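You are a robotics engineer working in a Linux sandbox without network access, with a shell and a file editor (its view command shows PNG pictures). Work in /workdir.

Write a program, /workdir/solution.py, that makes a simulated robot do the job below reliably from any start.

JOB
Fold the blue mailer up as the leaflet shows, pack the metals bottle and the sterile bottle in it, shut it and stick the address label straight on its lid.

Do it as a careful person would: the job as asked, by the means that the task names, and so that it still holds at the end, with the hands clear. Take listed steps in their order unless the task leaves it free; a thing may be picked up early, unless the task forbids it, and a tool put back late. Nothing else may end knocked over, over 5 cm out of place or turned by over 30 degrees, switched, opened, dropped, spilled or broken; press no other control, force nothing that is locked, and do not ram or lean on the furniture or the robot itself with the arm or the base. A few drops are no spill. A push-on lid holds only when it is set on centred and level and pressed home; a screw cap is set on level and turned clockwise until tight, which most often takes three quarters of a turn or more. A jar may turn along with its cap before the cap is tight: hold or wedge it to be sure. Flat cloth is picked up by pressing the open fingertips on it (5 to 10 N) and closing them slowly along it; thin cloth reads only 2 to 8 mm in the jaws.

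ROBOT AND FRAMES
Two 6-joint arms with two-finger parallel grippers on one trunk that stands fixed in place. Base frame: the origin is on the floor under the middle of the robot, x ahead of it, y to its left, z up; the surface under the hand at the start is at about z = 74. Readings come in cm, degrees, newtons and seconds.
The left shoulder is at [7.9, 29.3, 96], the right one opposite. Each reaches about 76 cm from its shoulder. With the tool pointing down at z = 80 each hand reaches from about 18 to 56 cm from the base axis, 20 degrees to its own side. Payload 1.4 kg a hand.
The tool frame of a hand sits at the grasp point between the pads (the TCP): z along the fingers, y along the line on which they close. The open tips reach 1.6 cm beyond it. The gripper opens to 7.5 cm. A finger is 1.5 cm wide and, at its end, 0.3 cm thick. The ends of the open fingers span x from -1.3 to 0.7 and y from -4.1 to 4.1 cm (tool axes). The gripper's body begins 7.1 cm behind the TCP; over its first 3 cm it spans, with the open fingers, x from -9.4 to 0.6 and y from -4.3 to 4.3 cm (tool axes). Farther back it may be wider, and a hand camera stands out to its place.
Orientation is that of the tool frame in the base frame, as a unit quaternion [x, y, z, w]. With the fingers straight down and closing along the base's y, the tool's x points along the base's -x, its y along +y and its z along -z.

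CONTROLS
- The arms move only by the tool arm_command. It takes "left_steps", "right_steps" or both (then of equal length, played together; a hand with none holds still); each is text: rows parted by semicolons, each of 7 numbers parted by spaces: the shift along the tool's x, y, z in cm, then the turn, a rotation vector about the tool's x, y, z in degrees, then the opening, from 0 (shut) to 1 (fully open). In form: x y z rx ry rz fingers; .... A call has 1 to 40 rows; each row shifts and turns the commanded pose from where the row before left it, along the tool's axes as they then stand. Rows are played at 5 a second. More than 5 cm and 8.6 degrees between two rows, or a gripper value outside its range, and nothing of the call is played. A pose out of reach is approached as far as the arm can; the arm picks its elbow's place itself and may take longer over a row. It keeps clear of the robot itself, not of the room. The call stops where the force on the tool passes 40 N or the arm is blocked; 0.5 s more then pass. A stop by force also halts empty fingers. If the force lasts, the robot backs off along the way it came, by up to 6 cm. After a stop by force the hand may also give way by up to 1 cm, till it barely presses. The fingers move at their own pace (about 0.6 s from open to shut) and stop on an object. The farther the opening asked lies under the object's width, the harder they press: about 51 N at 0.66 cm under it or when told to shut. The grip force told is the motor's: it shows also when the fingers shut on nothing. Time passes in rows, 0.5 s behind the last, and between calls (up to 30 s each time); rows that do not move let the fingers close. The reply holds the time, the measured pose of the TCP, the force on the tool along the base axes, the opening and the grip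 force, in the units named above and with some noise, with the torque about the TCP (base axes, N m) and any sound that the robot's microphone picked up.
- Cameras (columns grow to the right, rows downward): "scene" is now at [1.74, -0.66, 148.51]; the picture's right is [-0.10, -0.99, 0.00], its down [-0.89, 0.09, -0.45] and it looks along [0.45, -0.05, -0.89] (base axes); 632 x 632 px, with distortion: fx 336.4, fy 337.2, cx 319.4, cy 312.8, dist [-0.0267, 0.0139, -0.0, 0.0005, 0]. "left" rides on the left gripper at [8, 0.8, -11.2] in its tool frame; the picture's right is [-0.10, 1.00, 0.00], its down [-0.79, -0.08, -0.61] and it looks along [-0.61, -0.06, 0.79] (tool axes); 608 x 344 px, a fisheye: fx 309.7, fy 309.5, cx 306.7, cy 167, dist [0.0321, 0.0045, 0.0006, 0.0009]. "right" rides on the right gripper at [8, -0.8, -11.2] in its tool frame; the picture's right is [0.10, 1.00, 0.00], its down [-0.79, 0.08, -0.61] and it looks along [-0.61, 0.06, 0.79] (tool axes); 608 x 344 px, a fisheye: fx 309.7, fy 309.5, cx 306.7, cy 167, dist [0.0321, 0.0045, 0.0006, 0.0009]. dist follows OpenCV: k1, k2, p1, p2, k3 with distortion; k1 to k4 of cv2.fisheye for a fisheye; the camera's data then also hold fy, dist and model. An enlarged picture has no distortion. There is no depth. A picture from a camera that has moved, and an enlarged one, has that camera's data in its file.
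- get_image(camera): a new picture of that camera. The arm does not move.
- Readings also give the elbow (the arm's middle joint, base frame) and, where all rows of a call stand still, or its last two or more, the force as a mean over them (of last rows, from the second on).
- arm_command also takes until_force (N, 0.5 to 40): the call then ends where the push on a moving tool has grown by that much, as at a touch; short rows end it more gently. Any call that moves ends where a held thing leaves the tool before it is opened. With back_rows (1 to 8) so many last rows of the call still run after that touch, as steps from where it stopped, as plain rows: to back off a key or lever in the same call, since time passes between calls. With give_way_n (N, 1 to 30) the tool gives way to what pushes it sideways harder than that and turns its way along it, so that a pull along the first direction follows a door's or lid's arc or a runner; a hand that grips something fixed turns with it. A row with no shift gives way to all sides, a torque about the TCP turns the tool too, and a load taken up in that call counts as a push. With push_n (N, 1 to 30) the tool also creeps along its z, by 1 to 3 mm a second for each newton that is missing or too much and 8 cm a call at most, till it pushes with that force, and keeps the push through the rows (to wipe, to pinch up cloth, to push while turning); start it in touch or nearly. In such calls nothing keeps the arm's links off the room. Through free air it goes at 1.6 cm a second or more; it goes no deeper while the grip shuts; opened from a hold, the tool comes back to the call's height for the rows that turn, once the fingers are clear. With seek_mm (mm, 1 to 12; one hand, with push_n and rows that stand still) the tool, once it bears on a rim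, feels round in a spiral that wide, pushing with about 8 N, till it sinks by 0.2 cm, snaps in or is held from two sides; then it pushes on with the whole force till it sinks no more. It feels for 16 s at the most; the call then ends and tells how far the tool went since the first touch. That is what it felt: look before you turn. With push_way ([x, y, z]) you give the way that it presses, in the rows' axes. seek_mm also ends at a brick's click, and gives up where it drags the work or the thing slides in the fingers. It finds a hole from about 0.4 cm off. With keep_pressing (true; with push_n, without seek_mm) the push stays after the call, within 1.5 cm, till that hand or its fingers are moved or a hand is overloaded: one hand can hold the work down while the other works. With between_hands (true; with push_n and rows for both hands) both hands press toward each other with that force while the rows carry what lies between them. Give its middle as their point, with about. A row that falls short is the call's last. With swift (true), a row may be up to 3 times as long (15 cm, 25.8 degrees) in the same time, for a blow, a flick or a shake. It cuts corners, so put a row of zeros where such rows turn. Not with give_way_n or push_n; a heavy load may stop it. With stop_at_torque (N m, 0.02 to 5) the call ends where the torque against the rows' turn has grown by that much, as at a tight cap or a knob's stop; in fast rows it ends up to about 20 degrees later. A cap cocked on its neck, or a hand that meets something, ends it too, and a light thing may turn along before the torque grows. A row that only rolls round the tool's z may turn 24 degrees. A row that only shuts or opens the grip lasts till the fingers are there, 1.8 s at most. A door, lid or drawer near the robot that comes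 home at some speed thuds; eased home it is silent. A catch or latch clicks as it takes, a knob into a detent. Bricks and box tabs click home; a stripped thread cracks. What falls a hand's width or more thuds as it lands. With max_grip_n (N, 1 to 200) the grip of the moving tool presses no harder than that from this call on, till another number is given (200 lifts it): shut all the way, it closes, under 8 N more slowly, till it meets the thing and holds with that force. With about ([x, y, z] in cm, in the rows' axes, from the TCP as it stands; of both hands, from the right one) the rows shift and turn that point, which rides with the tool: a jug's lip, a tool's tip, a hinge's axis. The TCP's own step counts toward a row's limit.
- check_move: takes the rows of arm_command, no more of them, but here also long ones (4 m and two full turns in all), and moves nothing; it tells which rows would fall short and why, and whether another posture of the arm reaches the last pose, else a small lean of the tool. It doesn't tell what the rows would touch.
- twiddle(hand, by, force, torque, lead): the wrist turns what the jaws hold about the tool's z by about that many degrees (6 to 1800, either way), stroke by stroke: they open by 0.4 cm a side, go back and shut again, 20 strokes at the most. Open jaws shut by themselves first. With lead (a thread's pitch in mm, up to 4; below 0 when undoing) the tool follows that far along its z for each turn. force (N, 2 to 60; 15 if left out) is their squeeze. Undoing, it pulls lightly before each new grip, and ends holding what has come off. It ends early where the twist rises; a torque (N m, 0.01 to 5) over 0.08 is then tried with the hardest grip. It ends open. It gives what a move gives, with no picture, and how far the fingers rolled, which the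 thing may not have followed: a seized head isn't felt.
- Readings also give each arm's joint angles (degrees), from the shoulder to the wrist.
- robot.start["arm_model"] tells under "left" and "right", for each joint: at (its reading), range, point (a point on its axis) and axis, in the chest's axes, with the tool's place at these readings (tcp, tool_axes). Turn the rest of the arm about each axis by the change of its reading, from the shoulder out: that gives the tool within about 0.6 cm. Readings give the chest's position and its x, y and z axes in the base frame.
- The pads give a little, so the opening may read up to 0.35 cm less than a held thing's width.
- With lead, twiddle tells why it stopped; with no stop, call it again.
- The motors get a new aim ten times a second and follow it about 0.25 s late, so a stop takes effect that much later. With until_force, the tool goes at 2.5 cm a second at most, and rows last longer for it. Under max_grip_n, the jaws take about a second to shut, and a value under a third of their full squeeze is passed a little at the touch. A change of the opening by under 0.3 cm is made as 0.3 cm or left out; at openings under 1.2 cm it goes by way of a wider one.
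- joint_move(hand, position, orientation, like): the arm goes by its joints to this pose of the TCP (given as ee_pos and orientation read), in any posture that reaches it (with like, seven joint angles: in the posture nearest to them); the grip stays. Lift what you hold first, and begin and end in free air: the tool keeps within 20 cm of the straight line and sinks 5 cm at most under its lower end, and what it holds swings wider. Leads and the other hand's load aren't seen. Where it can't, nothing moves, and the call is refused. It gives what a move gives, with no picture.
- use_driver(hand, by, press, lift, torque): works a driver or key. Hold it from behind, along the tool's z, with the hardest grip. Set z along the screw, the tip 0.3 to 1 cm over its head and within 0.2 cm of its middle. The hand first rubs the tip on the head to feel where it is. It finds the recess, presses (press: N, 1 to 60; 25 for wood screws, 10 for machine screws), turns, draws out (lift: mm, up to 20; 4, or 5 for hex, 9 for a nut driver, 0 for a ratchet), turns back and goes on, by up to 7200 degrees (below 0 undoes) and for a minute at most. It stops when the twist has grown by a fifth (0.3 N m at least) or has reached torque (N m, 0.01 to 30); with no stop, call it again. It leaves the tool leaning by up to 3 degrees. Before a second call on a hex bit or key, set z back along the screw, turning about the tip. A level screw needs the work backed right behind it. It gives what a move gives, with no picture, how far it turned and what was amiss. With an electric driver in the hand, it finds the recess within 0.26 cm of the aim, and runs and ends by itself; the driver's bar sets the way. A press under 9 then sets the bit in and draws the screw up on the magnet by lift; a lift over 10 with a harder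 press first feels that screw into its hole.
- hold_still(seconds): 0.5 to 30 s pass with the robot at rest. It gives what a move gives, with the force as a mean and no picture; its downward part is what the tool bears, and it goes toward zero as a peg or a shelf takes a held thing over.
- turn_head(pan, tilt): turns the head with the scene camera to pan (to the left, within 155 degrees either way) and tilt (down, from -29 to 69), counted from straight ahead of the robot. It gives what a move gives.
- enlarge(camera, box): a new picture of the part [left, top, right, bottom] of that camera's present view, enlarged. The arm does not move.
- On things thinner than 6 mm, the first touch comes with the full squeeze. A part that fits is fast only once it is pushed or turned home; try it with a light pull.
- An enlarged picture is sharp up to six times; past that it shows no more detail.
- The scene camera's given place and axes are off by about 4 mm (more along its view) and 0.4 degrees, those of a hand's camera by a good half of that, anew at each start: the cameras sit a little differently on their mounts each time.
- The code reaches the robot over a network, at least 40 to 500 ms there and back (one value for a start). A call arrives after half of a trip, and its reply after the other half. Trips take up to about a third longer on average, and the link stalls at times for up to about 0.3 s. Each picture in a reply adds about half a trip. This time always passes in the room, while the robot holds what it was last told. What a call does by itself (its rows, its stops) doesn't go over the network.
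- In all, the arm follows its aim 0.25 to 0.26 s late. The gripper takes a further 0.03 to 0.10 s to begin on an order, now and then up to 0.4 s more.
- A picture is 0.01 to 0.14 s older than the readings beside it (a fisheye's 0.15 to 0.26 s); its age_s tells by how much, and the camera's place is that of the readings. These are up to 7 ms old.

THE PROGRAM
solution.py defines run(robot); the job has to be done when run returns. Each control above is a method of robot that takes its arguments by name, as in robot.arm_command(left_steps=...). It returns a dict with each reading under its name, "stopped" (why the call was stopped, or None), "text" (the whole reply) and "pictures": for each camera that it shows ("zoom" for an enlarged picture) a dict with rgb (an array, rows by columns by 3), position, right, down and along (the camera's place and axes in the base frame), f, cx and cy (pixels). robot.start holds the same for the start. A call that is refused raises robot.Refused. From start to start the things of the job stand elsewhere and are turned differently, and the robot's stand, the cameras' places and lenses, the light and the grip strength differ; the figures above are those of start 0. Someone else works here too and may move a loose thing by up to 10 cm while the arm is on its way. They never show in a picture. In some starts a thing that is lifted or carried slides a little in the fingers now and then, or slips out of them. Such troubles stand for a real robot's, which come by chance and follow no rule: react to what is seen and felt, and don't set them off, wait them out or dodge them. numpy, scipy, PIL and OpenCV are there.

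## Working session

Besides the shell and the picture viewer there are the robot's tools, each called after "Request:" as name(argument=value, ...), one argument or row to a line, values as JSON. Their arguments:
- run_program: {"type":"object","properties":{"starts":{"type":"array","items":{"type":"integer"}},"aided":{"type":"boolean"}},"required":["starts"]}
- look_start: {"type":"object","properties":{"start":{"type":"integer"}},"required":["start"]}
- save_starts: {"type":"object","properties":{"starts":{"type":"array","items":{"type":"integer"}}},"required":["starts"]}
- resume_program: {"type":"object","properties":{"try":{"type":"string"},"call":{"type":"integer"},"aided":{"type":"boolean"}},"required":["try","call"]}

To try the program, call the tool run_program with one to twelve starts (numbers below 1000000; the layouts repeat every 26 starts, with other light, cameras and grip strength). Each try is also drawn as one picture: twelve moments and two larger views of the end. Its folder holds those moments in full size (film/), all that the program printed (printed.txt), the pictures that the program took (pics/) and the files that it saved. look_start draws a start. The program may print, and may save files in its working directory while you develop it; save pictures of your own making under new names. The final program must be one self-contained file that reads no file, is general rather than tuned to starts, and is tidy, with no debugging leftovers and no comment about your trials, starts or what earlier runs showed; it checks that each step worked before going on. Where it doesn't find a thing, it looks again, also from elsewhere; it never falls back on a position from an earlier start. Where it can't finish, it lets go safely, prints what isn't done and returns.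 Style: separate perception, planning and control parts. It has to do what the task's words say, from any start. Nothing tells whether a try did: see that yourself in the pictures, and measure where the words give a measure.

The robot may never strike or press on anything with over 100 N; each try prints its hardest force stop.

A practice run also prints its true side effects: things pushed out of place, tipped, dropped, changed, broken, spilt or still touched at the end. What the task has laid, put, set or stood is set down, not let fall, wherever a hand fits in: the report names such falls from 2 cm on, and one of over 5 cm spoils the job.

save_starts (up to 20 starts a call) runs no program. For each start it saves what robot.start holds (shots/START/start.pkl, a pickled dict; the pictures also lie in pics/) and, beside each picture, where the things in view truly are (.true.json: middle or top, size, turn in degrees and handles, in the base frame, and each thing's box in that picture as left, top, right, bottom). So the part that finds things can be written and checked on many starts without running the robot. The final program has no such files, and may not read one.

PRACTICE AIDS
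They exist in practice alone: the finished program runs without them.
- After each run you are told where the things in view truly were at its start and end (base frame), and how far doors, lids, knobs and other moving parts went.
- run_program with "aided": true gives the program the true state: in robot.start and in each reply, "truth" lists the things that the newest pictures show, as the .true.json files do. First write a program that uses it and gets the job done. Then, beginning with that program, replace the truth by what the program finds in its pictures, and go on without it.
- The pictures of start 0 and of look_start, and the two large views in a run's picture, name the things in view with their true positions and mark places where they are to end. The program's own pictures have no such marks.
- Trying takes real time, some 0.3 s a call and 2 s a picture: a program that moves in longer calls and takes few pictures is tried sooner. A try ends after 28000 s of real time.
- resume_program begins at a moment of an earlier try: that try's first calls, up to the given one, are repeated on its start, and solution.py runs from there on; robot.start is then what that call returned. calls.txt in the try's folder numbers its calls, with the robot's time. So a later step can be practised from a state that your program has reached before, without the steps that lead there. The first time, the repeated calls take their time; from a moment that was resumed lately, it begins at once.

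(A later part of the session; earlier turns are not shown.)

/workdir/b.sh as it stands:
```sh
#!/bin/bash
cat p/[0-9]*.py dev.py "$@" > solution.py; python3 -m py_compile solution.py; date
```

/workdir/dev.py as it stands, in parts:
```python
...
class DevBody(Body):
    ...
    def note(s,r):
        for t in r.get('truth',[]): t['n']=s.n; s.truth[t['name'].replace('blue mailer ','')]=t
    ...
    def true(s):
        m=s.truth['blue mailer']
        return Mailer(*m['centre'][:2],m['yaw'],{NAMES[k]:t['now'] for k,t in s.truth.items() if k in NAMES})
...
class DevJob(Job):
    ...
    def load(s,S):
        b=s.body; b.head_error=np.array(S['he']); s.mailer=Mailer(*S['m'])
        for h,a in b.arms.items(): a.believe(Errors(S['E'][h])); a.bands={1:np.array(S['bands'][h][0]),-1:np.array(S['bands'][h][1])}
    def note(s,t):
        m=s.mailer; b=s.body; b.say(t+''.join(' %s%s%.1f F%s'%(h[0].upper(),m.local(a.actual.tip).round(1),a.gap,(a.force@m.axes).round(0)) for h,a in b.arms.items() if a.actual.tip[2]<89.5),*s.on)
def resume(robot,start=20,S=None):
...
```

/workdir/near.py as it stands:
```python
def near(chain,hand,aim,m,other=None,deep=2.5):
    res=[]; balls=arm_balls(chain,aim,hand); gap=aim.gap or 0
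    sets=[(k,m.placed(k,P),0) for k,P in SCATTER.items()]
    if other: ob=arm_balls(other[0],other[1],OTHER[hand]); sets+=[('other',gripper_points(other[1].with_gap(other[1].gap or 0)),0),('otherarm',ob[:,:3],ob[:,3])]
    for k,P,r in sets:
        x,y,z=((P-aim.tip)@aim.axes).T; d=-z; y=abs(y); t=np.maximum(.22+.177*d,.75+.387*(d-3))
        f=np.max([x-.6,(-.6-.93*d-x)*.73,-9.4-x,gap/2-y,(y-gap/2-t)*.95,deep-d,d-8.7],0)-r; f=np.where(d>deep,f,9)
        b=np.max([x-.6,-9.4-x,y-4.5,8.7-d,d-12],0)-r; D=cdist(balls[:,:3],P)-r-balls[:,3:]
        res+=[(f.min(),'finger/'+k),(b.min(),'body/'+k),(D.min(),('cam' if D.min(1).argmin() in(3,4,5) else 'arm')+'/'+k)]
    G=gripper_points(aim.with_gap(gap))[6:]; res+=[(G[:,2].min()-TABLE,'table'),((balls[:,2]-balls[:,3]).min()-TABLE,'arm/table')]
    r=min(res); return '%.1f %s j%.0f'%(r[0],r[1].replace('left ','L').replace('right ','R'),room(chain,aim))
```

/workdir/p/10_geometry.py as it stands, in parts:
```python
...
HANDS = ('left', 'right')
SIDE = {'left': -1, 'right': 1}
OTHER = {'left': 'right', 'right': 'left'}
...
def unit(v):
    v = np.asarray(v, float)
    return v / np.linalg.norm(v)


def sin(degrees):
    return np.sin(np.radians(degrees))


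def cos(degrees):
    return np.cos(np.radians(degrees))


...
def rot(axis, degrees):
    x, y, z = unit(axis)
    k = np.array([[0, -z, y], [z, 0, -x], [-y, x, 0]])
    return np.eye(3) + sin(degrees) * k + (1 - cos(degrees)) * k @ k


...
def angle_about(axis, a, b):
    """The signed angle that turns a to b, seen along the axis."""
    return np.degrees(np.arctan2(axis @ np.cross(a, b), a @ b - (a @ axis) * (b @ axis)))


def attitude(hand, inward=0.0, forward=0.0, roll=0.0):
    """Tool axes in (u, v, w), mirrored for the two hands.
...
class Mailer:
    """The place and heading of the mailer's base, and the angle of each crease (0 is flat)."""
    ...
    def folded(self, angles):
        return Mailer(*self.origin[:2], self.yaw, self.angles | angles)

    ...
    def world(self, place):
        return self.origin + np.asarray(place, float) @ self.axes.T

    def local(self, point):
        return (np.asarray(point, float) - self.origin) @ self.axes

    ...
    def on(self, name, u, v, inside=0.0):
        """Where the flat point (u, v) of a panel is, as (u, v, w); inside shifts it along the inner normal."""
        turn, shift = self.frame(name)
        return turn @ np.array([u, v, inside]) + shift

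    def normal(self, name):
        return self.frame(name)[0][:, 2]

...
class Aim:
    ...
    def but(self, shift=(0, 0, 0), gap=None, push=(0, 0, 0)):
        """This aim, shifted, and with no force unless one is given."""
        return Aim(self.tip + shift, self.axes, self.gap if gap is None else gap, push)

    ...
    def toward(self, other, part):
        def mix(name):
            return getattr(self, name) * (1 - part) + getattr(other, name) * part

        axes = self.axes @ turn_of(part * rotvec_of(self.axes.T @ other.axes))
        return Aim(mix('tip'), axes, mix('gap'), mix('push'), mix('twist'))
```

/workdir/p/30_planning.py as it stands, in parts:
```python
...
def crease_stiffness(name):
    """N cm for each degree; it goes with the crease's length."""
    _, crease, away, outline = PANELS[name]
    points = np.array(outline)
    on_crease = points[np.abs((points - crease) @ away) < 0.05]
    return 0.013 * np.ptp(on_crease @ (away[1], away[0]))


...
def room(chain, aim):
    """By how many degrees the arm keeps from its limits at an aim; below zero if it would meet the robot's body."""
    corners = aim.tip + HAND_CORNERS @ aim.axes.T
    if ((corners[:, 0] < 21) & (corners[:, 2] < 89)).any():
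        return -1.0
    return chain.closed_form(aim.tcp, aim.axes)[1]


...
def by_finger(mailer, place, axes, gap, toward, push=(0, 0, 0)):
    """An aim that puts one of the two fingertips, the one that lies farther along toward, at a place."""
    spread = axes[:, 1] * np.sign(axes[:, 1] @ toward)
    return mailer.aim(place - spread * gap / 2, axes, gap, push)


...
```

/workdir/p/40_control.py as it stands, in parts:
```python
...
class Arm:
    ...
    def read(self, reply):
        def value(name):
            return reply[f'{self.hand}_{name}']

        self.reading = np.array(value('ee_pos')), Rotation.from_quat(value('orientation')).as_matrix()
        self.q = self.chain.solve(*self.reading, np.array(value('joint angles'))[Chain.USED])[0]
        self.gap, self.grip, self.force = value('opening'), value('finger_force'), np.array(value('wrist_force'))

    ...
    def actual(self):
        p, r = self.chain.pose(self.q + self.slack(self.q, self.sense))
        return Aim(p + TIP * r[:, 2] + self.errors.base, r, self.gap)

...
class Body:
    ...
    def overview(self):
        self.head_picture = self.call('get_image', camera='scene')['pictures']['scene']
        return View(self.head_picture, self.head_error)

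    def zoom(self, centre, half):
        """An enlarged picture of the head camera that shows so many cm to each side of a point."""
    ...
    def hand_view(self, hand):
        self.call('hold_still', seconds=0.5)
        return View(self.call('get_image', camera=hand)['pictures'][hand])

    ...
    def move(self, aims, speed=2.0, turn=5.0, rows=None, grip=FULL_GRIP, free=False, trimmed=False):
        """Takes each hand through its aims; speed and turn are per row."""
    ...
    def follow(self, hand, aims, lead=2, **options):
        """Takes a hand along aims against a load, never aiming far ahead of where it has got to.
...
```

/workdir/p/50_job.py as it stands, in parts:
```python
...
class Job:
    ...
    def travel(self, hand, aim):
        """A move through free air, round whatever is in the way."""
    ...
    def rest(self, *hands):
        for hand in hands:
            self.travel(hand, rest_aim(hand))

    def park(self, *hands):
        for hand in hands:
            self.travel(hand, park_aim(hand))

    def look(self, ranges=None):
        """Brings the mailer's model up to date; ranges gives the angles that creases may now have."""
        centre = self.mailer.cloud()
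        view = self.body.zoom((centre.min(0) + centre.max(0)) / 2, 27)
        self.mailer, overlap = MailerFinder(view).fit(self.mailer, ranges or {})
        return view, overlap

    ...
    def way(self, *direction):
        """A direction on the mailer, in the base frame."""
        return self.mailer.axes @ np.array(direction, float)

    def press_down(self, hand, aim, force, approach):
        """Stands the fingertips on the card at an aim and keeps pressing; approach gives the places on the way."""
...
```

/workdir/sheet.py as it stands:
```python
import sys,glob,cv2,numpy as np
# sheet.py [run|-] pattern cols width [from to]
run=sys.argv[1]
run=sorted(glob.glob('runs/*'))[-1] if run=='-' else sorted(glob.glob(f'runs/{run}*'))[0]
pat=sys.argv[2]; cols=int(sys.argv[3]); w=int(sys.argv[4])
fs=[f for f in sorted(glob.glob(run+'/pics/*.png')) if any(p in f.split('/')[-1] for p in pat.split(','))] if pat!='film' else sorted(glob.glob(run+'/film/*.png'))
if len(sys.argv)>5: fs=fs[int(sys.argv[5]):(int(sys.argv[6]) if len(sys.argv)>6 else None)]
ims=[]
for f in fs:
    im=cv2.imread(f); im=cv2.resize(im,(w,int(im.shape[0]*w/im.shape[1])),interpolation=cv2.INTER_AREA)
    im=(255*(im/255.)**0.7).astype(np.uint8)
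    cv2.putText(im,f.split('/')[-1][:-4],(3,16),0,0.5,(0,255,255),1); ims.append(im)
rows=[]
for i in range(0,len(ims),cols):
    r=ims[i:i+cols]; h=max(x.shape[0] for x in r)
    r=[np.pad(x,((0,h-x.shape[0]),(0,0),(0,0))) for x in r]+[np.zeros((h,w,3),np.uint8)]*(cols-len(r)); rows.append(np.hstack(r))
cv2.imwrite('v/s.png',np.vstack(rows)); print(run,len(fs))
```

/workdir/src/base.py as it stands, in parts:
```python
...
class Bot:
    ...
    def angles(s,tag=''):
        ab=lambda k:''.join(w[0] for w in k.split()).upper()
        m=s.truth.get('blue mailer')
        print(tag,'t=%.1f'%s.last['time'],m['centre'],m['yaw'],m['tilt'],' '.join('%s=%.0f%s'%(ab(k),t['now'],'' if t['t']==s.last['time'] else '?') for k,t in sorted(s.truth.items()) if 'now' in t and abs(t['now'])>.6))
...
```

Request:
resume_program(
  try="070_start20",
  call=465,
  aided=true,
)

```text
start 20: the program ran to its end; ended at 960 s after 41 calls; force stops 0; side effects: none; picture: runs/073_start20/film.png
truly, at the start (base frame, cm): blue mailer middle [37.1, 5.7, 74.1], turned -92.0 degrees; metals bottle middle [34.9, 36.2, 75.7], turned 122.0 degrees; blue mailer inside top [37.5, 5.6, 74.2], turned -92.0 degrees; sterile bottle middle [55.1, 32.0, 75.7], turned -4.0 degrees; address label middle [40.3, -43.4, 81.5], turned -75.0 degrees; blue mailer left inner wall middle [37.8, 23.2, 74.1], turned to 0.0 degrees (shut 90.0, open 0.0); blue mailer left wall top middle [37.7, 20.5, 74.1], turned to 0.0 degrees (shut 90.0, open 0.0); blue mailer right front ear middle [29.1, -5.7, 74.1], turned to -0.0 degrees (shut 90.0, open 0.0); blue mailer left front ear middle [29.9, 17.6, 74.1], turned to -0.0 degrees (shut 90.0, open 0.0); blue mailer left outer wall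 middle [37.6, 17.8, 74.1], turned to 0.0 degrees (shut 90.0, open 0.0); blue mailer right outer wall middle [36.7, -6.4, 74.1], turned to 0.0 degrees (shut 90.0, open 0.0); blue mailer right wall top middle [36.6, -9.2, 74.1], turned to 0.0 degrees (shut 90.0, open 0.0); blue mailer right inner wall middle [36.5, -11.8, 74.1], turned to 0.0 degrees (shut 90.0, open 0.0); blue mailer left back ear middle [45.2, 17.0, 74.1], turned to 0.0 degrees (shut 90.0, open 0.0); blue mailer front wall middle [29.4, 5.9, 74.1], turned to 0.0 degrees (shut 90.0, open 0.0); blue mailer right back ear middle [44.3, -6.2, 74.1], turned to 0.0 degrees (shut 90.0, open 0.0)
truly, at the end (base frame, cm): blue mailer middle [41.0, 1.2, 74.1], turned -91.0 degrees; metals bottle middle [34.9, 36.2, 75.7], turned 122.0 degrees; blue mailer inside top [41.4, 1.1, 74.2], turned -91.0 degrees; sterile bottle middle [55.1, 32.0, 75.7], turned -4.0 degrees; address label middle [40.3, -43.4, 81.5], turned -75.0 degrees; blue mailer left lid wing middle [44.7, 10.1, 84.5], turned to 83.0 degrees (shut 90.0, open 0.0); blue mailer left wall top middle [41.1, 10.5, 79.1], turned to 89.8 degrees (shut 90.0, open 0.0); blue mailer left outer wall middle [41.1, 10.8, 76.6], turned to 89.4 degrees (shut 90.0, open 0.0); blue mailer right lid wing middle [44.5, -7.2, 84.5], turned to 103.6 degrees (shut 90.0, open 0.0); blue mailer left inner wall middle [41.1, 10.2, 76.7], turned to 89.4 degrees (shut 90.0, open 0.0); blue mailer right wall top middle [40.9, -8.2, 79.1], turned to 95.7 degrees (shut 90.0, open 0.0); label feeder middle [44.4, -42.3, 77.7], turned -75.0 degrees; blue mailer right outer wall middle [40.9, -8.4, 76.6], turned to 89.5 degrees (shut 90.0, open 0.0); blue mailer right inner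 wall middle [40.9, -7.9, 76.6], turned to 83.4 degrees (shut 90.0, open 0.0); blue mailer tuck flap middle [44.5, 1.1, 90.5], turned to 61.0 degrees (shut 90.0, open 0.0); blue mailer lid middle [46.4, 1.1, 84.3], turned to -0.2 degrees (shut 90.0, open 0.0)
truly, parts that move: blue mailer left inner wall turns from 90 (shut) to 0 (open) degrees: 0 at the start, 0 to 89.7 on the way, 89.4 at the end; blue mailer left wall top turns from 90 (shut) to 0 (open) degrees: 0 at the start, 0 to 90.1 on the way, 89.8 at the end; blue mailer right front ear turns from 90 (shut) to 0 (open) degrees: -0 at the start, -0 to -0 on the way, -0 at the end; blue mailer left front ear turns from 90 (shut) to 0 (open) degrees: -0 at the start, -0 to -0 on the way, -0 at the end; blue mailer left outer wall turns from 90 (shut) to 0 (open) degrees: 0 at the start, 0 to 89.5 on the way, 89.4 at the end; blue mailer right outer wall turns from 90 (shut) to 0 (open) degrees: 0 at the start, 0 to 89.5 on the way, 89.5 at the end; blue mailer right wall top turns from 90 (shut) to 0 (open) degrees: 0 at the start, 0 to 95.8 on the way, 95.7 at the end; blue mailer right inner wall turns from 90 (shut) to 0 (open) degrees: 0 at the start, 0 to 83.4 on the way, 83.4 at the end
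#5 (39.6 -0.1 -94)d[-0.2 -0. ]-1 ov0.96 front=0(87) back=0(88) LFE=0(90) LBE=0(90) LW=-12 RFE=0(90) RBE=0(90) RW=14
tuck L[-6.5  5.6  9.6]0.1 F[ 2. -0.  1.] R[ 3.6  2.8 14.6]0.0 F[-1.  3.  2.] #17 [39.7, -0.3, 74.2] -93.0 1 LW=-4 RW=14 tuck=118
wrapped L[-6.6  5.6  9.7]0.1 F[-1. -0.  2.] R[6.6 5.5 9.7]2.6 F[ 1.  3. -2.] #24 [39.8, -0.1, 74.2] -93.0 1 LW=-4 RW=151 tuck=61
pinched L[-6.6  5.7  9.7]0.1 F[ 0. -2.  1.] R[6.5 5.6 9.9]0.4 F[-2. -2.  2.] #25 [39.9, -0.1, 74.2] -93.0 1 LW=-4 RW=172 tuck=61
L free L[-16.9   5.8   9.5]6.0 F[ 1. -1.  0.] R[6.6 5.4 9.8]0.4 F[-2. -3.  2.] #27 [39.7, -0.2, 74.2] -93.0 1 LW=-9 RW=172 tuck=61
wrapped L[-6.6  5.2  9.4]2.6 F[-2.  3. -2.] R[6.9 5.2 9.8]0.4 F[ 1. -2.  2.] #33 [39.4, -0.6, 74.2] -92.0 0 LW=154 RW=172 tuck=61
end#41 (40.8 1.2 -91)d[-0.2  0. ]+0 ov0.93 tuck=61 LFE=0(90) LBE=0(90) LW=83 RFE=0(90) RBE=0(90) RT=96(92) RW=104(109)
```

```bash
cd /workdir && cat >> p/30_planning.py <<'E'


def backstop(mailer, hand):
    """Open jaws flat against the back wall, with the lower fingertip standing on the table."""
    return by_finger(mailer, (SIDE[hand] * 3.5, 6.0, 0.25), attitude(hand, 60), 5, -Z)


class Shutting:
    """One finger leads the tuck flap in behind the front wall; the other follows on the lid and presses it home."""

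    ALONG = 4.3
    LEAN = 30

    def __init__(self, mailer, hand):
        self.mailer, self.hand, self.u = mailer, hand, -SIDE[hand] * self.ALONG

    def _state(self, lid, tuck):
        return self.mailer.folded({'lid': lid + 90 - self.mailer.angles['back'], 'tuck': tuck})

    def _axes(self, tilt):
        return attitude(self.hand, self.LEAN, tilt, 90)

    def leading(self):
        first = self.mailer.angles['tuck']
        keys = np.array([(self.mailer.angles['lid'] - 8, first), (25, first), (42, first + 4), (51, 80), (56, 96), (61, 110),
                         (65, 114), (70, 112)])
        aims = []
        for step in np.linspace(0, 7, 22):
            lid, tuck = (np.interp(step, range(8), column) for column in keys.T)
            state = self._state(lid, tuck)
            front, rear = state.on('tuck', self.u, 23.4, -0.25), state.on('lid', self.u, 18.0, -0.5)
            axes = self._axes(max(-12, angle_about(X, Y, rear - front)))
            push = (crease_stiffness('tuck') * (tuck - first) / 2.8 * 0.8 * state.normal('tuck')
                    + max(0, lid) / 80 * state.normal('lid'))
            aims.append(by_finger(self.mailer, front, axes, np.linalg.norm(rear - front), -Y, push))
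        return aims

    def pressing(self):
        keys = [(70, 30, 3.6, 1.5), (71, 22, 5.2, 1), (76, 15, 5.5, 1.5), (83, 10, 5.5, 2), (90, 8, 5.5, 3), (91, 8, 5.5, 8)]
        return [by_finger(self.mailer, self._state(lid, 90).on('lid', self.u, 18.0, -0.4), self._axes(tilt), gap, Y, -force * Z)
                for lid, tilt, gap, force in keys]
E
cat > t17.py <<'E'
exec(open('off.py').read()); exec(open('near.py').read())
A={'back':88,'front':88,'tuck':60,'left wing':83,'right wing':100}
for h in HANDS: A|={h+' outer':90,h+' top':92,h+' inner':87,h+' front ear':90,h+' back ear':90}
for c in (37.5,42.5):
  m=Mailer(c,0,-90,A); B=backstop(m,'left'); S=Shutting(m,'right')
  print([near(CH['left'],'left',B,m.folded({'lid':l})) for l in (0,30,60,90)])
  for a in S.leading()[::3]+S.pressing()[::2]: print(m.local(a.tip),round(a.gap,1),a.push@m.axes,near(CH['right'],'right',a,Mailer(90,0,0),(CH['left'],B)))
E
python3 t17.py
```

```text
['-0.3 body/Lwing j32', '-0.0 finger/back j32', '-0.0 finger/back j32', '-0.0 finger/back j32']
[-4.3  7.4 16.7] 5.1 [0. 0. 0.] 5.8 body/otherarm j-10
[-4.3  0.9 14.4] 5.1 [ 0.  -0.3 -0.1] 4.9 body/otherarm j29
[-4.3 -1.7 11.7] 5.0 [ 0.  -0.3 -0.6] 4.8 body/otherarm j39
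[-4.3 -2.5 10.1] 4.6 [ 0.   0.4 -1.4] 4.7 body/otherarm j62
[-4.3 -2.6  9.2] 4.2 [ 0.   1.6 -1.6] 4.9 body/otherarm j60
[-4.3 -2.6  8.3] 3.7 [ 0.   2.7 -1.2] 5.1 body/otherarm j50
[-4.3 -2.7  7.7] 3.6 [ 0.   3.  -0.8] 5.3 body/otherarm j46
[-4.3 -3.   7. ] 3.6 [ 0.   2.9 -0.7] 6.5 body/otherarm j43
[-4.3 -3.2  7.2] 3.6 [ 0.   0.  -1.5] 5.4 body/otherarm j49
[-4.3 -4.6  6.6] 5.5 [ 0.   0.  -1.5] 5.2 body/otherarm j57
[-4.3 -4.9  5.1] 5.5 [ 0.  0. -3.] 5.9 body/otherarm j61
['-0.3 body/Lwing j31', '-0.0 finger/back j31', '-0.0 finger/back j31', '-0.0 finger/back j31']
[-4.3  7.4 16.7] 5.1 [0. 0. 0.] 6.1 body/otherarm j-43
[-4.3  0.9 14.4] 5.1 [ 0.  -0.3 -0.1] 5.4 body/otherarm j6
[-4.3 -1.7 11.7] 5.0 [ 0.  -0.3 -0.6] 4.5 body/otherarm j28
[-4.3 -2.5 10.1] 4.6 [ 0.   0.4 -1.4] 4.4 body/otherarm j56
[-4.3 -2.6  9.2] 4.2 [ 0.   1.6 -1.6] 5.1 body/otherarm j70
[-4.3 -2.6  8.3] 3.7 [ 0.   2.7 -1.2] 4.9 body/otherarm j59
[-4.3 -2.7  7.7] 3.6 [ 0.   3.  -0.8] 5.2 body/otherarm j53
[-4.3 -3.   7. ] 3.6 [ 0.   2.9 -0.7] 5.6 body/otherarm j50
[-4.3 -3.2  7.2] 3.6 [ 0.   0.  -1.5] 5.2 body/otherarm j57
[-4.3 -4.6  6.6] 5.5 [ 0.   0.  -1.5] 5.0 body/otherarm j66
[-4.3 -4.9  5.1] 5.5 [ 0.  0. -3.] 6.1 body/otherarm j71
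```

```bash
cd /workdir && python3 - <<'E'
s=open('p/30_planning.py').read()
s=s.replace("self._axes(max(-12, angle_about(X, Y, rear - front)))","self._axes(max(np.interp(lid, (0, 50), (20, -5)), angle_about(X, Y, rear - front)))")
open('p/30_planning.py','w').write(s)
E
cat >> p/50_job.py <<'E'

    def shut_lid(self, hand):
        body, other, plan = self.body, OTHER[hand], Shutting(self.mailer, hand)
        self.press_down(other, backstop(self.mailer, other), 16, [(SIDE[other] * 8, 3, 3), (0, 1, 1.2)])
        self.note('backstop')
        leading = plan.leading()
        self.travel(hand, leading[0].but(4 * Z))
        body.move({hand: leading[0]}, free=True)
        body.follow(hand, leading, lead=2, speed=1)
        self.note('led')
        for aim in plan.pressing():
            body.move({hand: aim}, speed=0.5)
            self.note('p')
        body.move({hand: [aim.but(), aim.but(6 * Z)]}, speed=0.5)
        self.note('off')
        aim = body.arms[other].aim
        body.move({other: [aim.but(), aim.but(self.way(0, 1, 1.2)), aim.but(self.way(SIDE[other] * 8, 3, 3))]})
E
cat > exp/k2.py <<'E'
BOX={'back':89,'front':88,'tuck':60,'left wing':83,'right wing':100}
for _h in HANDS: BOX|={_h+' outer':90,_h+' top':92,_h+' inner':87,_h+' front ear':90,_h+' back ear':90}
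W={'lid':(-30,40),'tuck':(-20,110),'left wing':(-30,110),'right wing':(-30,110)}
def run(robot):
    b,j=resume(robot); j.mailer=Mailer(41,1.2,-91,BOX)
    b.chk=True; j.look(W); j.on=b.only=('lid','tuck','wing'); b.every=1
    j.shut_lid('right'); j.mailer=j.mailer.folded({'lid':90,'tuck':90}); j.rest('left','right'); j.look({'lid':(0,92)},'end')
E
./b.sh exp/k2.py
```

```text
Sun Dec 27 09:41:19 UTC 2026
```

Request:
resume_program(
  try="073_start20",
  call=505,
  aided=true,
)

```text
start 20: the program ran to its end; ended at 1036 s after 58 calls; force stops 0; side effects: none; picture: runs/074_start20/film.png
truly, at the start (base frame, cm): blue mailer middle [37.1, 5.7, 74.1], turned -92.0 degrees; metals bottle middle [34.9, 36.2, 75.7], turned 122.0 degrees; blue mailer inside top [37.5, 5.6, 74.2], turned -92.0 degrees; sterile bottle middle [55.1, 32.0, 75.7], turned -4.0 degrees; address label middle [40.3, -43.4, 81.5], turned -75.0 degrees; blue mailer left inner wall middle [37.8, 23.2, 74.1], turned to 0.0 degrees (shut 90.0, open 0.0); blue mailer left wall top middle [37.7, 20.5, 74.1], turned to 0.0 degrees (shut 90.0, open 0.0); blue mailer right front ear middle [29.1, -5.7, 74.1], turned to -0.0 degrees (shut 90.0, open 0.0); blue mailer left front ear middle [29.9, 17.6, 74.1], turned to -0.0 degrees (shut 90.0, open 0.0); blue mailer left outer wall middle [37.6, 17.8, 74.1], turned to 0.0 degrees (shut 90.0, open 0.0); blue mailer right outer wall middle [36.7, -6.4, 74.1], turned to 0.0 degrees (shut 90.0, open 0.0); blue mailer right wall top middle [36.6, -9.2, 74.1], turned to 0.0 degrees (shut 90.0, open 0.0); blue mailer right inner wall middle [36.5, -11.8, 74.1], turned to 0.0 degrees (shut 90.0, open 0.0); blue mailer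 left back ear middle [45.2, 17.0, 74.1], turned to 0.0 degrees (shut 90.0, open 0.0); blue mailer front wall middle [29.4, 5.9, 74.1], turned to 0.0 degrees (shut 90.0, open 0.0); blue mailer right back ear middle [44.3, -6.2, 74.1], turned to 0.0 degrees (shut 90.0, open 0.0)
truly, at the end (base frame, cm): blue mailer middle [40.2, 1.0, 74.1], turned -89.0 degrees; metals bottle middle [34.9, 36.2, 75.7], turned 122.0 degrees; blue mailer inside top [40.6, 1.0, 74.2], turned -89.0 degrees; sterile bottle middle [55.1, 32.0, 75.7], turned -4.0 degrees; address label middle [40.3, -43.4, 81.5], turned -75.0 degrees; blue mailer left wall top middle [40.1, 10.4, 79.1], turned to 96.9 degrees (shut 90.0, open 0.0); blue mailer left outer wall middle [40.1, 10.6, 76.6], turned to 89.5 degrees (shut 90.0, open 0.0); blue mailer right wall top middle [40.4, -8.4, 79.1], turned to 95.6 degrees (shut 90.0, open 0.0); blue mailer left lid wing middle [40.0, 9.8, 77.1], turned to 87.5 degrees (shut 90.0, open 0.0); blue mailer left inner wall middle [40.1, 10.1, 76.6], turned to 83.4 degrees (shut 90.0, open 0.0); label feeder middle [44.4, -42.3, 77.7], turned -75.0 degrees; blue mailer right outer wall middle [40.4, -8.6, 76.6], turned to 89.5 degrees (shut 90.0, open 0.0); blue mailer right inner wall middle [40.4, -8.1, 76.6], turned to 83.5 degrees (shut 90.0, open 0.0); blue mailer right lid wing middle [40.3, -7.3, 77.1], turned to 103.3 degrees (shut 90.0, open 0.0); blue mailer lid middle [40.2, 1.0, 78.9], turned to 90.8 degrees (shut 90.0, open 0.0); blue mailer front wall middle [34.9, 0.9, 76.6], turned to 89.0 degrees (shut 90.0, open 0.0)
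truly, parts that move: blue mailer left inner wall turns from 90 (shut) to 0 (open) degrees: 0 at the start, 0 to 89.7 on the way, 83.4 at the end; blue mailer left wall top turns from 90 (shut) to 0 (open) degrees: 0 at the start, 0 to 97.1 on the way, 96.9 at the end; blue mailer right front ear turns from 90 (shut) to 0 (open) degrees: -0 at the start, -0 to -0 on the way, -0 at the end; blue mailer left front ear turns from 90 (shut) to 0 (open) degrees: -0 at the start, -0 to -0 on the way, -0 at the end; blue mailer left outer wall turns from 90 (shut) to 0 (open) degrees: 0 at the start, 0 to 89.5 on the way, 89.5 at the end; blue mailer right outer wall turns from 90 (shut) to 0 (open) degrees: 0 at the start, 0 to 89.5 on the way, 89.5 at the end; blue mailer right wall top turns from 90 (shut) to 0 (open) degrees: 0 at the start, 0 to 95.8 on the way, 95.6 at the end; blue mailer right inner wall turns from 90 (shut) to 0 (open) degrees: 0 at the start, 0 to 83.5 on the way, 83.5 at the end
#5 (40.8 1.2 -91)d[-0.2  0. ]+0 ov0.93 front=0(87) back=0(89) tuck=61(65) LFE=0(90) LBE=0(90) LW=83 RFE=0(90) RBE=0(90) RT=96(91) RW=104
backstop L[-2.1  6.2  3. ]5.0 F[ 3.  1. 12.] #15 [40.5, 1.1, 74.1] -90.0 0 LW=83 RW=104 tuck=61
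2/2 e[-0.3  0.3  0.3] F[ 0. -0.  2.] #21 [40.0, 1.2, 74.1] -88.0 0 LW=83 lid=9 RW=104 tuck=67
4/4 e[-0.1 -0.3  0.2] F[-1. -1.  2.] #23 [39.6, 1.2, 74.1] -87.0 0 LW=83 lid=27 RW=103 tuck=78
6/6 e[-0.  -0.2  0.1] F[-1.  2.  3.] #25 [39.9, 1.2, 74.1] -88.0 0 LW=83 lid=28 RW=103 tuck=94
7/8 e[-0.   0.5  0.5] F[4. 3. 2.] #27 [39.9, 1.2, 74.1] -88.0 0 LW=83 lid=32 RW=103 tuck=106
7/9 e[-0.2  0.6  0.8] F[4. 1. 2.] #29 [40.0, 1.4, 74.1] -89.0 0 LW=83 lid=33 RW=103 tuck=107
8/9 e[-0.2  0.5  0.7] F[2. 1. 3.] #31 [40.0, 1.4, 74.1] -89.0 0 LW=83 lid=34 RW=103 tuck=109
9/10 e[-0.2  0.3  0.3] F[3. 2. 2.] #33 [39.9, 1.4, 74.1] -89.0 0 LW=86 lid=39 RW=103 tuck=114
14/11 e[-0.  -0.8 -1. ] F[2. 4. 2.] #35 [40.0, 1.3, 74.1] -89.0 0 LW=87 lid=57 RW=103 tuck=104
21/16 e[ 0.4 -0.5 -1. ] F[-1. -1.  3.] #37 [40.7, 1.0, 74.1] -90.0 0 LW=87 lid=70 RW=103 tuck=109
led L[-2.4  6.3  3. ]5.0 F[ 2.  1. 13.] R[-3.9 -3.2  7.1]3.8 F[ 1. -1.  3.] #37 [40.7, 1.0, 74.1] -90.0 0 LW=87 lid=70 RW=103 tuck=109
p L[-2.4  6.3  3. ]5.0 F[ 2.  1. 12.] R[-4.1 -3.3  7. ]3.5 F[-2. -1.  2.] #39 [40.7, 1.0, 74.1] -90.0 0 LW=87 lid=71 RW=103 tuck=109
p L[-2.4  6.2  3. ]5.0 F[ 2.  1. 14.] R[-4.2 -4.1  6.8]5.2 F[ 2. -2.  0.] #41 [40.4, 1.0, 74.1] -89.0 0 LW=87 lid=70 RW=103 tuck=102
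p L[-2.4  6.2  3. ]5.1 F[ 1.  2. 13.] R[-4.3 -4.3  7. ]5.5 F[ 4. -3.  2.] #43 [40.4, 1.1, 74.1] -89.0 0 LW=87 lid=70 RW=103 tuck=102
p L[-2.4  6.2  3. ]5.1 F[ 0.  2. 12.] R[-4.3 -4.6  6. ]5.5 F[ 3. -2.  2.] #45 [40.4, 1.1, 74.1] -89.0 0 LW=88 lid=82 RW=103 tuck=97
p L[-2.4  6.2  3. ]5.1 F[ 1.  1. 13.] R[-4.3 -4.8  5.1]5.5 F[ 2. -2.  3.] #47 [40.2, 1.0, 74.1] -89.0 0 LW=88 lid=91 RW=103 tuck=89
p L[-2.4  6.2  3. ]5.1 F[ 1.  2. 12.] R[-4.5 -4.6  5.3]5.5 F[ 0. -3.  9.] #49 [40.2, 1.0, 74.1] -89.0 0 LW=88 lid=91 RW=103 tuck=89
off L[-2.4  6.2  3. ]5.1 F[ 1.  1. 13.] R[-4.3 -4.9 10.9]5.5 F[-1.  0. -3.] #51 [40.2, 1.0, 74.1] -89.0 0 LW=88 lid=91 RW=103 tuck=89
end#58 (40.0 1.0 -89)d[-0.2  0. ]-0 ov0.96 lid=91(49) LFE=0(90) LBE=0(90) LT=97(91) RFE=0(90) RBE=0(90) RT=96(91)
```

```bash
cd /workdir && cat > exp/l0.py <<'E'
def run(robot):
    b,j=resume(robot); j.mailer=b.true(); j.park('left','right'); b.overview()
    for k in ('address label','label feeder','metals bottle','sterile bottle'): print({a:c for a,c in b.truth[k].items() if a not in('name','n')})
    L=b.truth['address label']; c=np.array(L['centre']); F=np.array(b.truth['label feeder']['centre'])
    b.zoom(c,10); b.zoom(np.array(b.truth['metals bottle']['centre']),10); b.zoom(np.array(b.truth['sterile bottle']['centre']),10)
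    d=unit((F-c)*(1,1,0)); yaw=np.degrees(np.arctan2(d[1],d[0])); f=Mailer(*c[:2],yaw-90)
    for place,att in (((0,-4,12),(0,0,0)),((3,0,9),(60,0,90)),((-4,-4,10),(-45,10,0))):
        j.travel('right',f.aim(place,attitude('right',*att),7.5)); b.hand_view('right')
    j.park('right')
E
./b.sh exp/l0.py
```

```text
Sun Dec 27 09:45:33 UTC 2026
```

Request:
resume_program(
  try="074_start20",
  call=562,
  aided=true,
)

```text
start 20: the program crashed; ended at 1052 s after 13 calls; force stops 0; side effects: none; picture: runs/075_start20/film.png
truly, at the start (base frame, cm): blue mailer middle [37.1, 5.7, 74.1], turned -92.0 degrees; metals bottle middle [34.9, 36.2, 75.7], turned 122.0 degrees; blue mailer inside top [37.5, 5.6, 74.2], turned -92.0 degrees; sterile bottle middle [55.1, 32.0, 75.7], turned -4.0 degrees; address label middle [40.3, -43.4, 81.5], turned -75.0 degrees; blue mailer left inner wall middle [37.8, 23.2, 74.1], turned to 0.0 degrees (shut 90.0, open 0.0); blue mailer left wall top middle [37.7, 20.5, 74.1], turned to 0.0 degrees (shut 90.0, open 0.0); blue mailer right front ear middle [29.1, -5.7, 74.1], turned to -0.0 degrees (shut 90.0, open 0.0); blue mailer left front ear middle [29.9, 17.6, 74.1], turned to -0.0 degrees (shut 90.0, open 0.0); blue mailer left outer wall middle [37.6, 17.8, 74.1], turned to 0.0 degrees (shut 90.0, open 0.0); blue mailer right outer wall middle [36.7, -6.4, 74.1], turned to 0.0 degrees (shut 90.0, open 0.0); blue mailer right wall top middle [36.6, -9.2, 74.1], turned to 0.0 degrees (shut 90.0, open 0.0); blue mailer right inner wall middle [36.5, -11.8, 74.1], turned to 0.0 degrees (shut 90.0, open 0.0); blue mailer left back ear middle [45.2, 17.0, 74.1], turned to 0.0 degrees (shut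 90.0, open 0.0); blue mailer front wall middle [29.4, 5.9, 74.1], turned to 0.0 degrees (shut 90.0, open 0.0); blue mailer right back ear middle [44.3, -6.2, 74.1], turned to 0.0 degrees (shut 90.0, open 0.0)
truly, at the end (base frame, cm): blue mailer middle [40.2, 1.0, 74.1], turned -89.0 degrees; metals bottle middle [34.9, 36.2, 75.7], turned 122.0 degrees; blue mailer inside top [40.6, 1.0, 74.2], turned -89.0 degrees; sterile bottle middle [55.1, 32.0, 75.7], turned -4.0 degrees; address label middle [40.3, -43.4, 81.5], turned -75.0 degrees; label feeder middle [44.4, -42.3, 77.7], turned -75.0 degrees; blue mailer right wall top middle [40.4, -8.4, 79.1], turned to 95.6 degrees (shut 90.0, open 0.0); blue mailer right outer wall middle [40.4, -8.6, 76.6], turned to 89.5 degrees (shut 90.0, open 0.0); blue mailer right inner wall middle [40.4, -8.1, 76.6], turned to 83.5 degrees (shut 90.0, open 0.0); blue mailer left wall top middle [40.1, 10.4, 79.1], turned to 96.9 degrees (shut 90.0, open 0.0); blue mailer left outer wall middle [40.1, 10.6, 76.6], turned to 89.5 degrees (shut 90.0, open 0.0); blue mailer left lid wing middle [40.0, 9.8, 77.1], turned to 87.5 degrees (shut 90.0, open 0.0); blue mailer left inner wall middle [40.1, 10.1, 76.6], turned to 83.4 degrees (shut 90.0, open 0.0)
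truly, parts that move: blue mailer left inner wall turns from 90 (shut) to 0 (open) degrees: 0 at the start, 0 to 89.4 on the way, 83.4 at the end; blue mailer left wall top turns from 90 (shut) to 0 (open) degrees: 0 at the start, 0 to 97.1 on the way, 96.9 at the end; blue mailer right front ear turns from 90 (shut) to 0 (open) degrees: -0 at the start, -0 to -0 on the way, -0 at the end; blue mailer left front ear turns from 90 (shut) to 0 (open) degrees: -0 at the start, -0 to -0 on the way, -0 at the end; blue mailer left outer wall turns from 90 (shut) to 0 (open) degrees: 0 at the start, 0 to 89.5 on the way, 89.5 at the end; blue mailer right outer wall turns from 90 (shut) to 0 (open) degrees: 0 at the start, 0 to 89.5 on the way, 89.5 at the end; blue mailer right wall top turns from 90 (shut) to 0 (open) degrees: 0 at the start, 0 to 95.7 on the way, 95.6 at the end; blue mailer right inner wall turns from 90 (shut) to 0 (open) degrees: 0 at the start, 0 to 83.5 on the way, 83.5 at the end
{'centre': [40.3, -43.4, 81.5], 'size': [5.6, 8.0, 0.0], 'yaw': -75.0, 'tilt': 0, 'foot_top_z': [81.5, 81.6]}
{'centre': [44.4, -42.3, 77.7], 'size': [12.0, 11.8, 7.5], 'yaw': -75.0, 'tilt': 0, 'foot_top_z': [74.0, 81.5]}
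{'centre': [34.9, 36.2, 75.7], 'size': [3.4, 7.1, 3.4], 'yaw': 122.0, 'tilt': 0, 'foot_top_z': [74.0, 77.4]}
{'centre': [55.1, 32.0, 75.7], 'size': [3.4, 7.1, 3.4], 'yaw': -4.0, 'tilt': 0, 'foot_top_z': [74.0, 77.4]}
Traceback (most recent call last):
  File "solution.py", line 1654, in run
    j.travel('right',f.aim(place,attitude('right',*att),7.5)); b.hand_view('right')
    ~~~~~~~~^^^^^^^^^^^^^^^^^^^^^^^^^^^^^^^^^^^^^^^^^^^^^^^^^
  File "solution.py", line 1336, in travel
    aim = within_reach(arm.chain, aim.with_gap(arm.aim.gap) if aim.gap is None else aim)
  File "solution.py", line 801, in within_reach
    raise Trouble(f'{aim.tip.round()} is out of reach')
<run_path>.Trouble: [ 41. -46.  83.] is out of reach
```

```bash
cd /workdir && python3 sheet.py - zoom,right 3 520 2>&1; ls runs/075*/pics | head -30
```

```text
runs/075_start20 4
648_scene.json
648_scene.png
651_scene.json
651_scene.png
652_zoom.json
652_zoom.png
653_zoom.json
653_zoom.png
654_zoom.json
654_zoom.png
657_right.json
657_right.png
```

View /workdir/v/s.png

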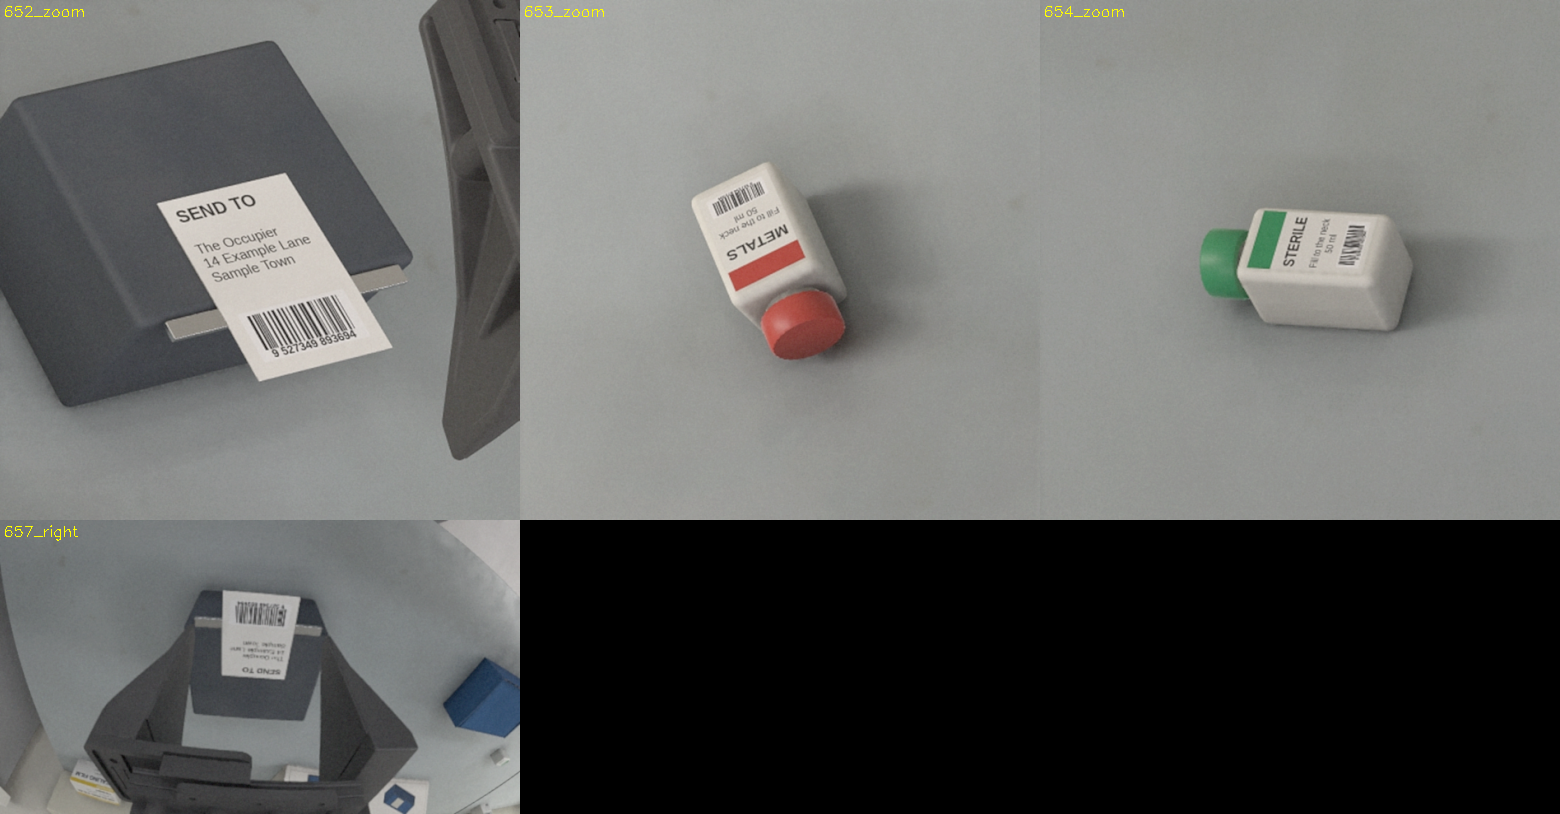

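View /workdir/runs/075_start20/pics/651_scene.png

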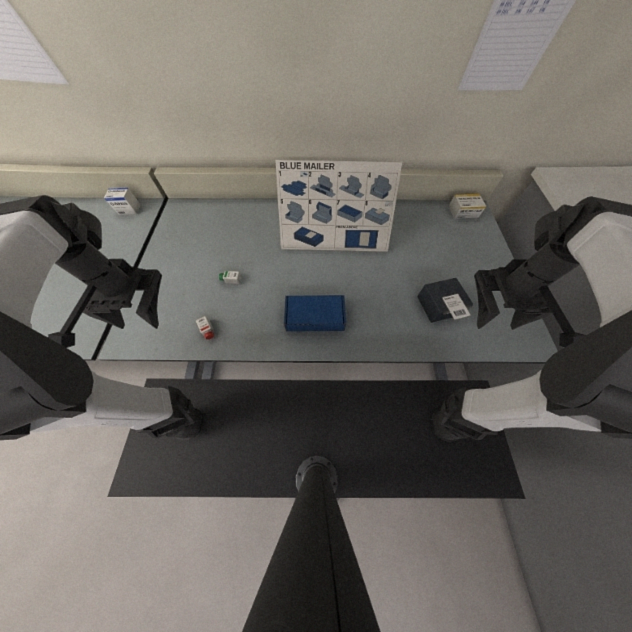

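```bash
cd /workdir && cat > t18.py <<'E'
exec(open('off.py').read())
def things(s):
    T={}
    for f in glob.glob(f'shots/{s}/pics/*.true.json'):
        for t in json.load(open(f))['things']: T[t['name']]=t
    return T
def lax(p,h,flip=1):
    # label frame: v toward the feeder; right hand from the right (+u)
    return rot(X,-p)@rot(Z,h)@np.column_stack([X*flip,-Z*flip,Y]) 
if __name__=='__main__':
  print(np.linalg.det(lax(0,0)))
  for s in range(26):
    T=things(s); L=T.get('address label')
    if not L: print(s,'none'); continue
    f=Mailer(*L['centre'][:2],L['yaw']); out=[]
    for flip in (1,-1):
      for h in (-30,0,30,60):
        ok=[p for p in range(10,71,10) if room(CH['right'],f.aim((0,-2.6,7.5),lax(p,h,flip),3))>=8]
        out.append('%d-%d'%(ok[0],ok[-1]) if ok else '  -  ')
    print('%2d'%s,L['centre'][:2],L['yaw'],*out,sep='\t')
  for c in (37.5,41.5):
    f=Mailer(c,0,-90); out=[]
    for flip in (1,-1):
      for h in (-30,0,30,60):
        ok=[p for p in range(10,71,10) if room(CH['right'],f.aim((2,-2.6,6),lax(p,h,flip),3))>=8]
        out.append('%d-%d'%(ok[0],ok[-1]) if ok else '  -  ')
    print(c,*out,sep='\t')
E
python3 t18.py
```

```text
1.0
 0	[41.4, -35.8]	-98.0	20-70	40-70	40-70	  -  	40-70	40-70	20-70	20-70
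 1	[58.2, -35.3]	-103.0	10-70	20-70	20-70	10-70	20-70	20-70	20-70	10-70
 2	[55.4, -36.9]	-125.0	10-60	10-70	20-70	30-70	  -  	20-30	30-70	20-70
 3	[32.9, -32.7]	-109.0	30-70	60-70	70-70	  -  	  -  	  -  	  -  	70-70
 4	[36.5, -35.7]	-75.0	60-70	  -  	  -  	  -  	60-70	30-70	30-70	  -  
 5	[41.7, -38.7]	-121.0	10-70	30-70	50-70	30-70	  -  	40-70	30-70	20-70
 6	[45.3, -30.7]	-58.0	40-70	  -  	  -  	  -  	30-70	20-70	20-70	  -  
 7	[61.0, -19.4]	-125.0	  -  	10-60	10-70	30-70	  -  	10-10	20-20	20-30
 8	[49.8, -34.0]	-73.0	30-70	30-70	  -  	  -  	30-70	20-70	10-70	  -  
 9	[48.9, -29.6]	-120.0	20-70	20-70	30-70	40-70	  -  	20-20	30-70	30-70
10	[57.6, -40.4]	-97.0	10-70	20-70	20-70	  -  	20-70	20-70	10-70	20-40
11	[52.5, -17.0]	-126.0	  -  	10-70	20-70	40-70	  -  	  -  	  -  	  -  
12	[38.4, -35.5]	-71.0	60-70	  -  	  -  	  -  	60-70	20-70	10-70	  -  
13	[41.7, -36.9]	-80.0	40-70	40-70	  -  	  -  	50-70	20-70	20-70	  -  
14	[38.8, -32.6]	-119.0	20-70	20-70	60-70	50-70	  -  	  -  	60-70	30-70
15	[51.7, -21.2]	-101.0	10-70	20-70	30-70	30-70	  -  	30-70	30-70	20-70
16	[54.8, -23.9]	-58.0	30-70	20-30	  -  	  -  	30-70	20-70	10-70	  -  
17	[35.3, -45.5]	-128.0	10-70	40-70	50-70	  -  	  -  	70-70	  -  	50-70
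18	[57.0, -27.8]	-70.0	20-70	20-70	10-10	  -  	20-70	20-70	10-70	  -  
19	[53.0, -33.1]	-94.0	20-70	30-70	20-70	  -  	20-70	30-70	20-70	20-70
20	[40.3, -43.4]	-75.0	50-50	  -  	  -  	  -  	40-70	10-70	10-70	  -  
21	[59.7, -35.7]	-54.0	20-30	10-10	  -  	  -  	20-70	10-70	  -  	  -  
22	[48.0, -22.9]	-72.0	30-70	30-70	20-20	  -  	30-70	30-70	10-70	20-60
23	[49.4, -34.5]	-73.0	30-70	30-40	  -  	  -  	30-70	20-70	10-70	  -  
24	[63.7, -25.1]	-96.0	10-60	10-70	20-70	10-70	10-40	20-70	10-70	10-60
25	[46.5, -23.9]	-123.0	20-70	10-70	30-70	50-70	  -  	  -  	  -  	  -  
37.5	30-70	10-70	50-70	50-70	  -  	  -  	  -  	  -  
41.5	20-60	10-70	30-70	40-70	  -  	  -  	30-30	40-40
```

```bash
cd /workdir && cat > t19.py <<'E'
exec(open('t18.py').read().split("if __name__")[0])
H=(-75,-60,-45,-30,-15,0,15)
def rng(f,place,h):
    ok=[p for p in range(10,71,5) if room(CH['right'],f.aim(place,lax(p,h,1),3))>=10]
    return '%d-%d'%(ok[0],ok[-1]) if ok else '  -  '
print('',*H,sep='\t')
for s in (3,4,6,7,11,12,16,17,20,21,24):
    L=things(s)['address label']; f=Mailer(*L['centre'][:2],L['yaw']); print(s,*[rng(f,(0,-2.6,7.5),h) for h in H],sep='\t')
for c in (37.5,41.5): print(c,*[rng(Mailer(c,0,-90),(2,-2.6,6),h) for h in H],sep='\t')
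E
python3 t19.py
```

```text
	-75	-60	-45	-30	-15	0	15
3	  -  	25-70	35-70	30-70	55-70	60-70	65-70
4	55-70	30-70	50-70	60-70	60-70	  -  	  -  
6	40-70	40-70	40-70	35-55	  -  	  -  	  -  
7	  -  	  -  	  -  	  -  	15-20	10-60	10-70
11	  -  	  -  	  -  	  -  	15-60	10-70	10-70
12	55-70	35-70	50-70	60-70	60-70	  -  	  -  
16	10-70	20-70	25-70	25-70	25-70	20-30	15-15
17	  -  	25-70	20-70	10-70	35-70	45-70	50-70
20	50-60	45-70	45-70	  -  	  -  	  -  	  -  
21	25-25	25-30	25-30	20-25	15-15	10-10	  -  
24	  -  	  -  	10-35	10-55	10-70	10-70	15-70
37.5	  -  	  -  	  -  	25-70	20-70	10-70	40-70
41.5	  -  	  -  	  -  	15-65	10-70	10-70	20-70
```

```bash
cd /workdir && cat >> p/30_planning.py <<'E'


class LabelGrip:
    """A pinch on the label's free end by its faces.

    The jaws lie in a plane through that end, which rises toward the hand by the pitch. In this plane the fingers
    are turned by the heading; flip tells on which side the camera is.
    """

    DEPTH = 1.4

    def __init__(self, heading, flip):
        self.heading, self.flip = heading, flip

    def axes(self, pitch):
        return rot(X, -pitch) @ rot(Z, self.heading) @ np.column_stack([X * self.flip, -Z * self.flip, Y])

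    def at(self, frame, place, pitch, gap=0.0):
        """The aim that has the lower fingertip at a place; the frame's v runs along the label from its free end."""
        axes = self.axes(pitch)
        tip = np.asarray(place, float) - 0.4 * abs(sin(self.heading)) * rot(X, -pitch) @ Y
        return by_finger(frame, tip, axes, gap, -Z)

    def taking(self, label, pitch):
        v, w = self.DEPTH - 4, FEEDER_TOP
        under = np.array([0, -4 + self.DEPTH * cos(pitch), w - self.DEPTH * sin(pitch)])
        return [self.at(label, under - (0, 3.5, 0), pitch, 3.6), self.at(label, under - (0, 0.1, 0.1), pitch, 3.6),
                self.at(label, under + (0, 0.3, 0.7), pitch, 1.6), self.at(label, (0, v, w), pitch)]

    def peeling(self, label, pitch):
        return [self.at(label, (0, self.DEPTH - 4 + 0.45 * rise, FEEDER_TOP + rise), pitch) for rise in (0.5, 6, 9)]


FEEDER_TOP = 7.5
E
cat > exp/l1.py <<'E'
def run(robot):
    b,j=resume(robot); j.mailer=b.true(); b.chk=True; b.overview()
    L=b.truth['address label']; f=Mailer(*L['centre'][:2],L['yaw']); G=LabelGrip(-45,1); a=b.arms['right']
    def say(t,z=False):
        b.hand_view('right'); L=b.truth['address label']; print(t,'#%d'%b.n,f.local(a.actual.tip).round(1),a.gap,(a.force@f.axes).round(0),'label',f.local(L['centre']).round(1),L['size'],L['yaw'],L['tilt'],L['foot_top_z'],b.truth['label feeder']['centre'])
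        if z: b.zoom(a.actual.tip,10)
    j.things=[np.c_[f.world([(u,v,w) for u in (-4,0,4) for v in (.4,4,8) for w in (2,5.5)]),np.full(18,2.3)]]
    T=G.taking(f,50); j.travel('right',T[0].but(4*Z)); b.move({'right':T[0]},free=True); say('pre')
    b.move({'right':T[1]},speed=.6); say('under')
    b.move({'right':T[2]},rows=5); b.move({'right':T[3]},rows=5); say('shut',1)
    P=G.peeling(f,50); b.move({'right':[P[0],P[0].toward(P[1],.5)]},speed=.4); say('half'); b.move({'right':P[1:]},speed=.5); say('off',1)
E
./b.sh exp/l1.py
```

```text
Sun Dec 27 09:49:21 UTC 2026
```

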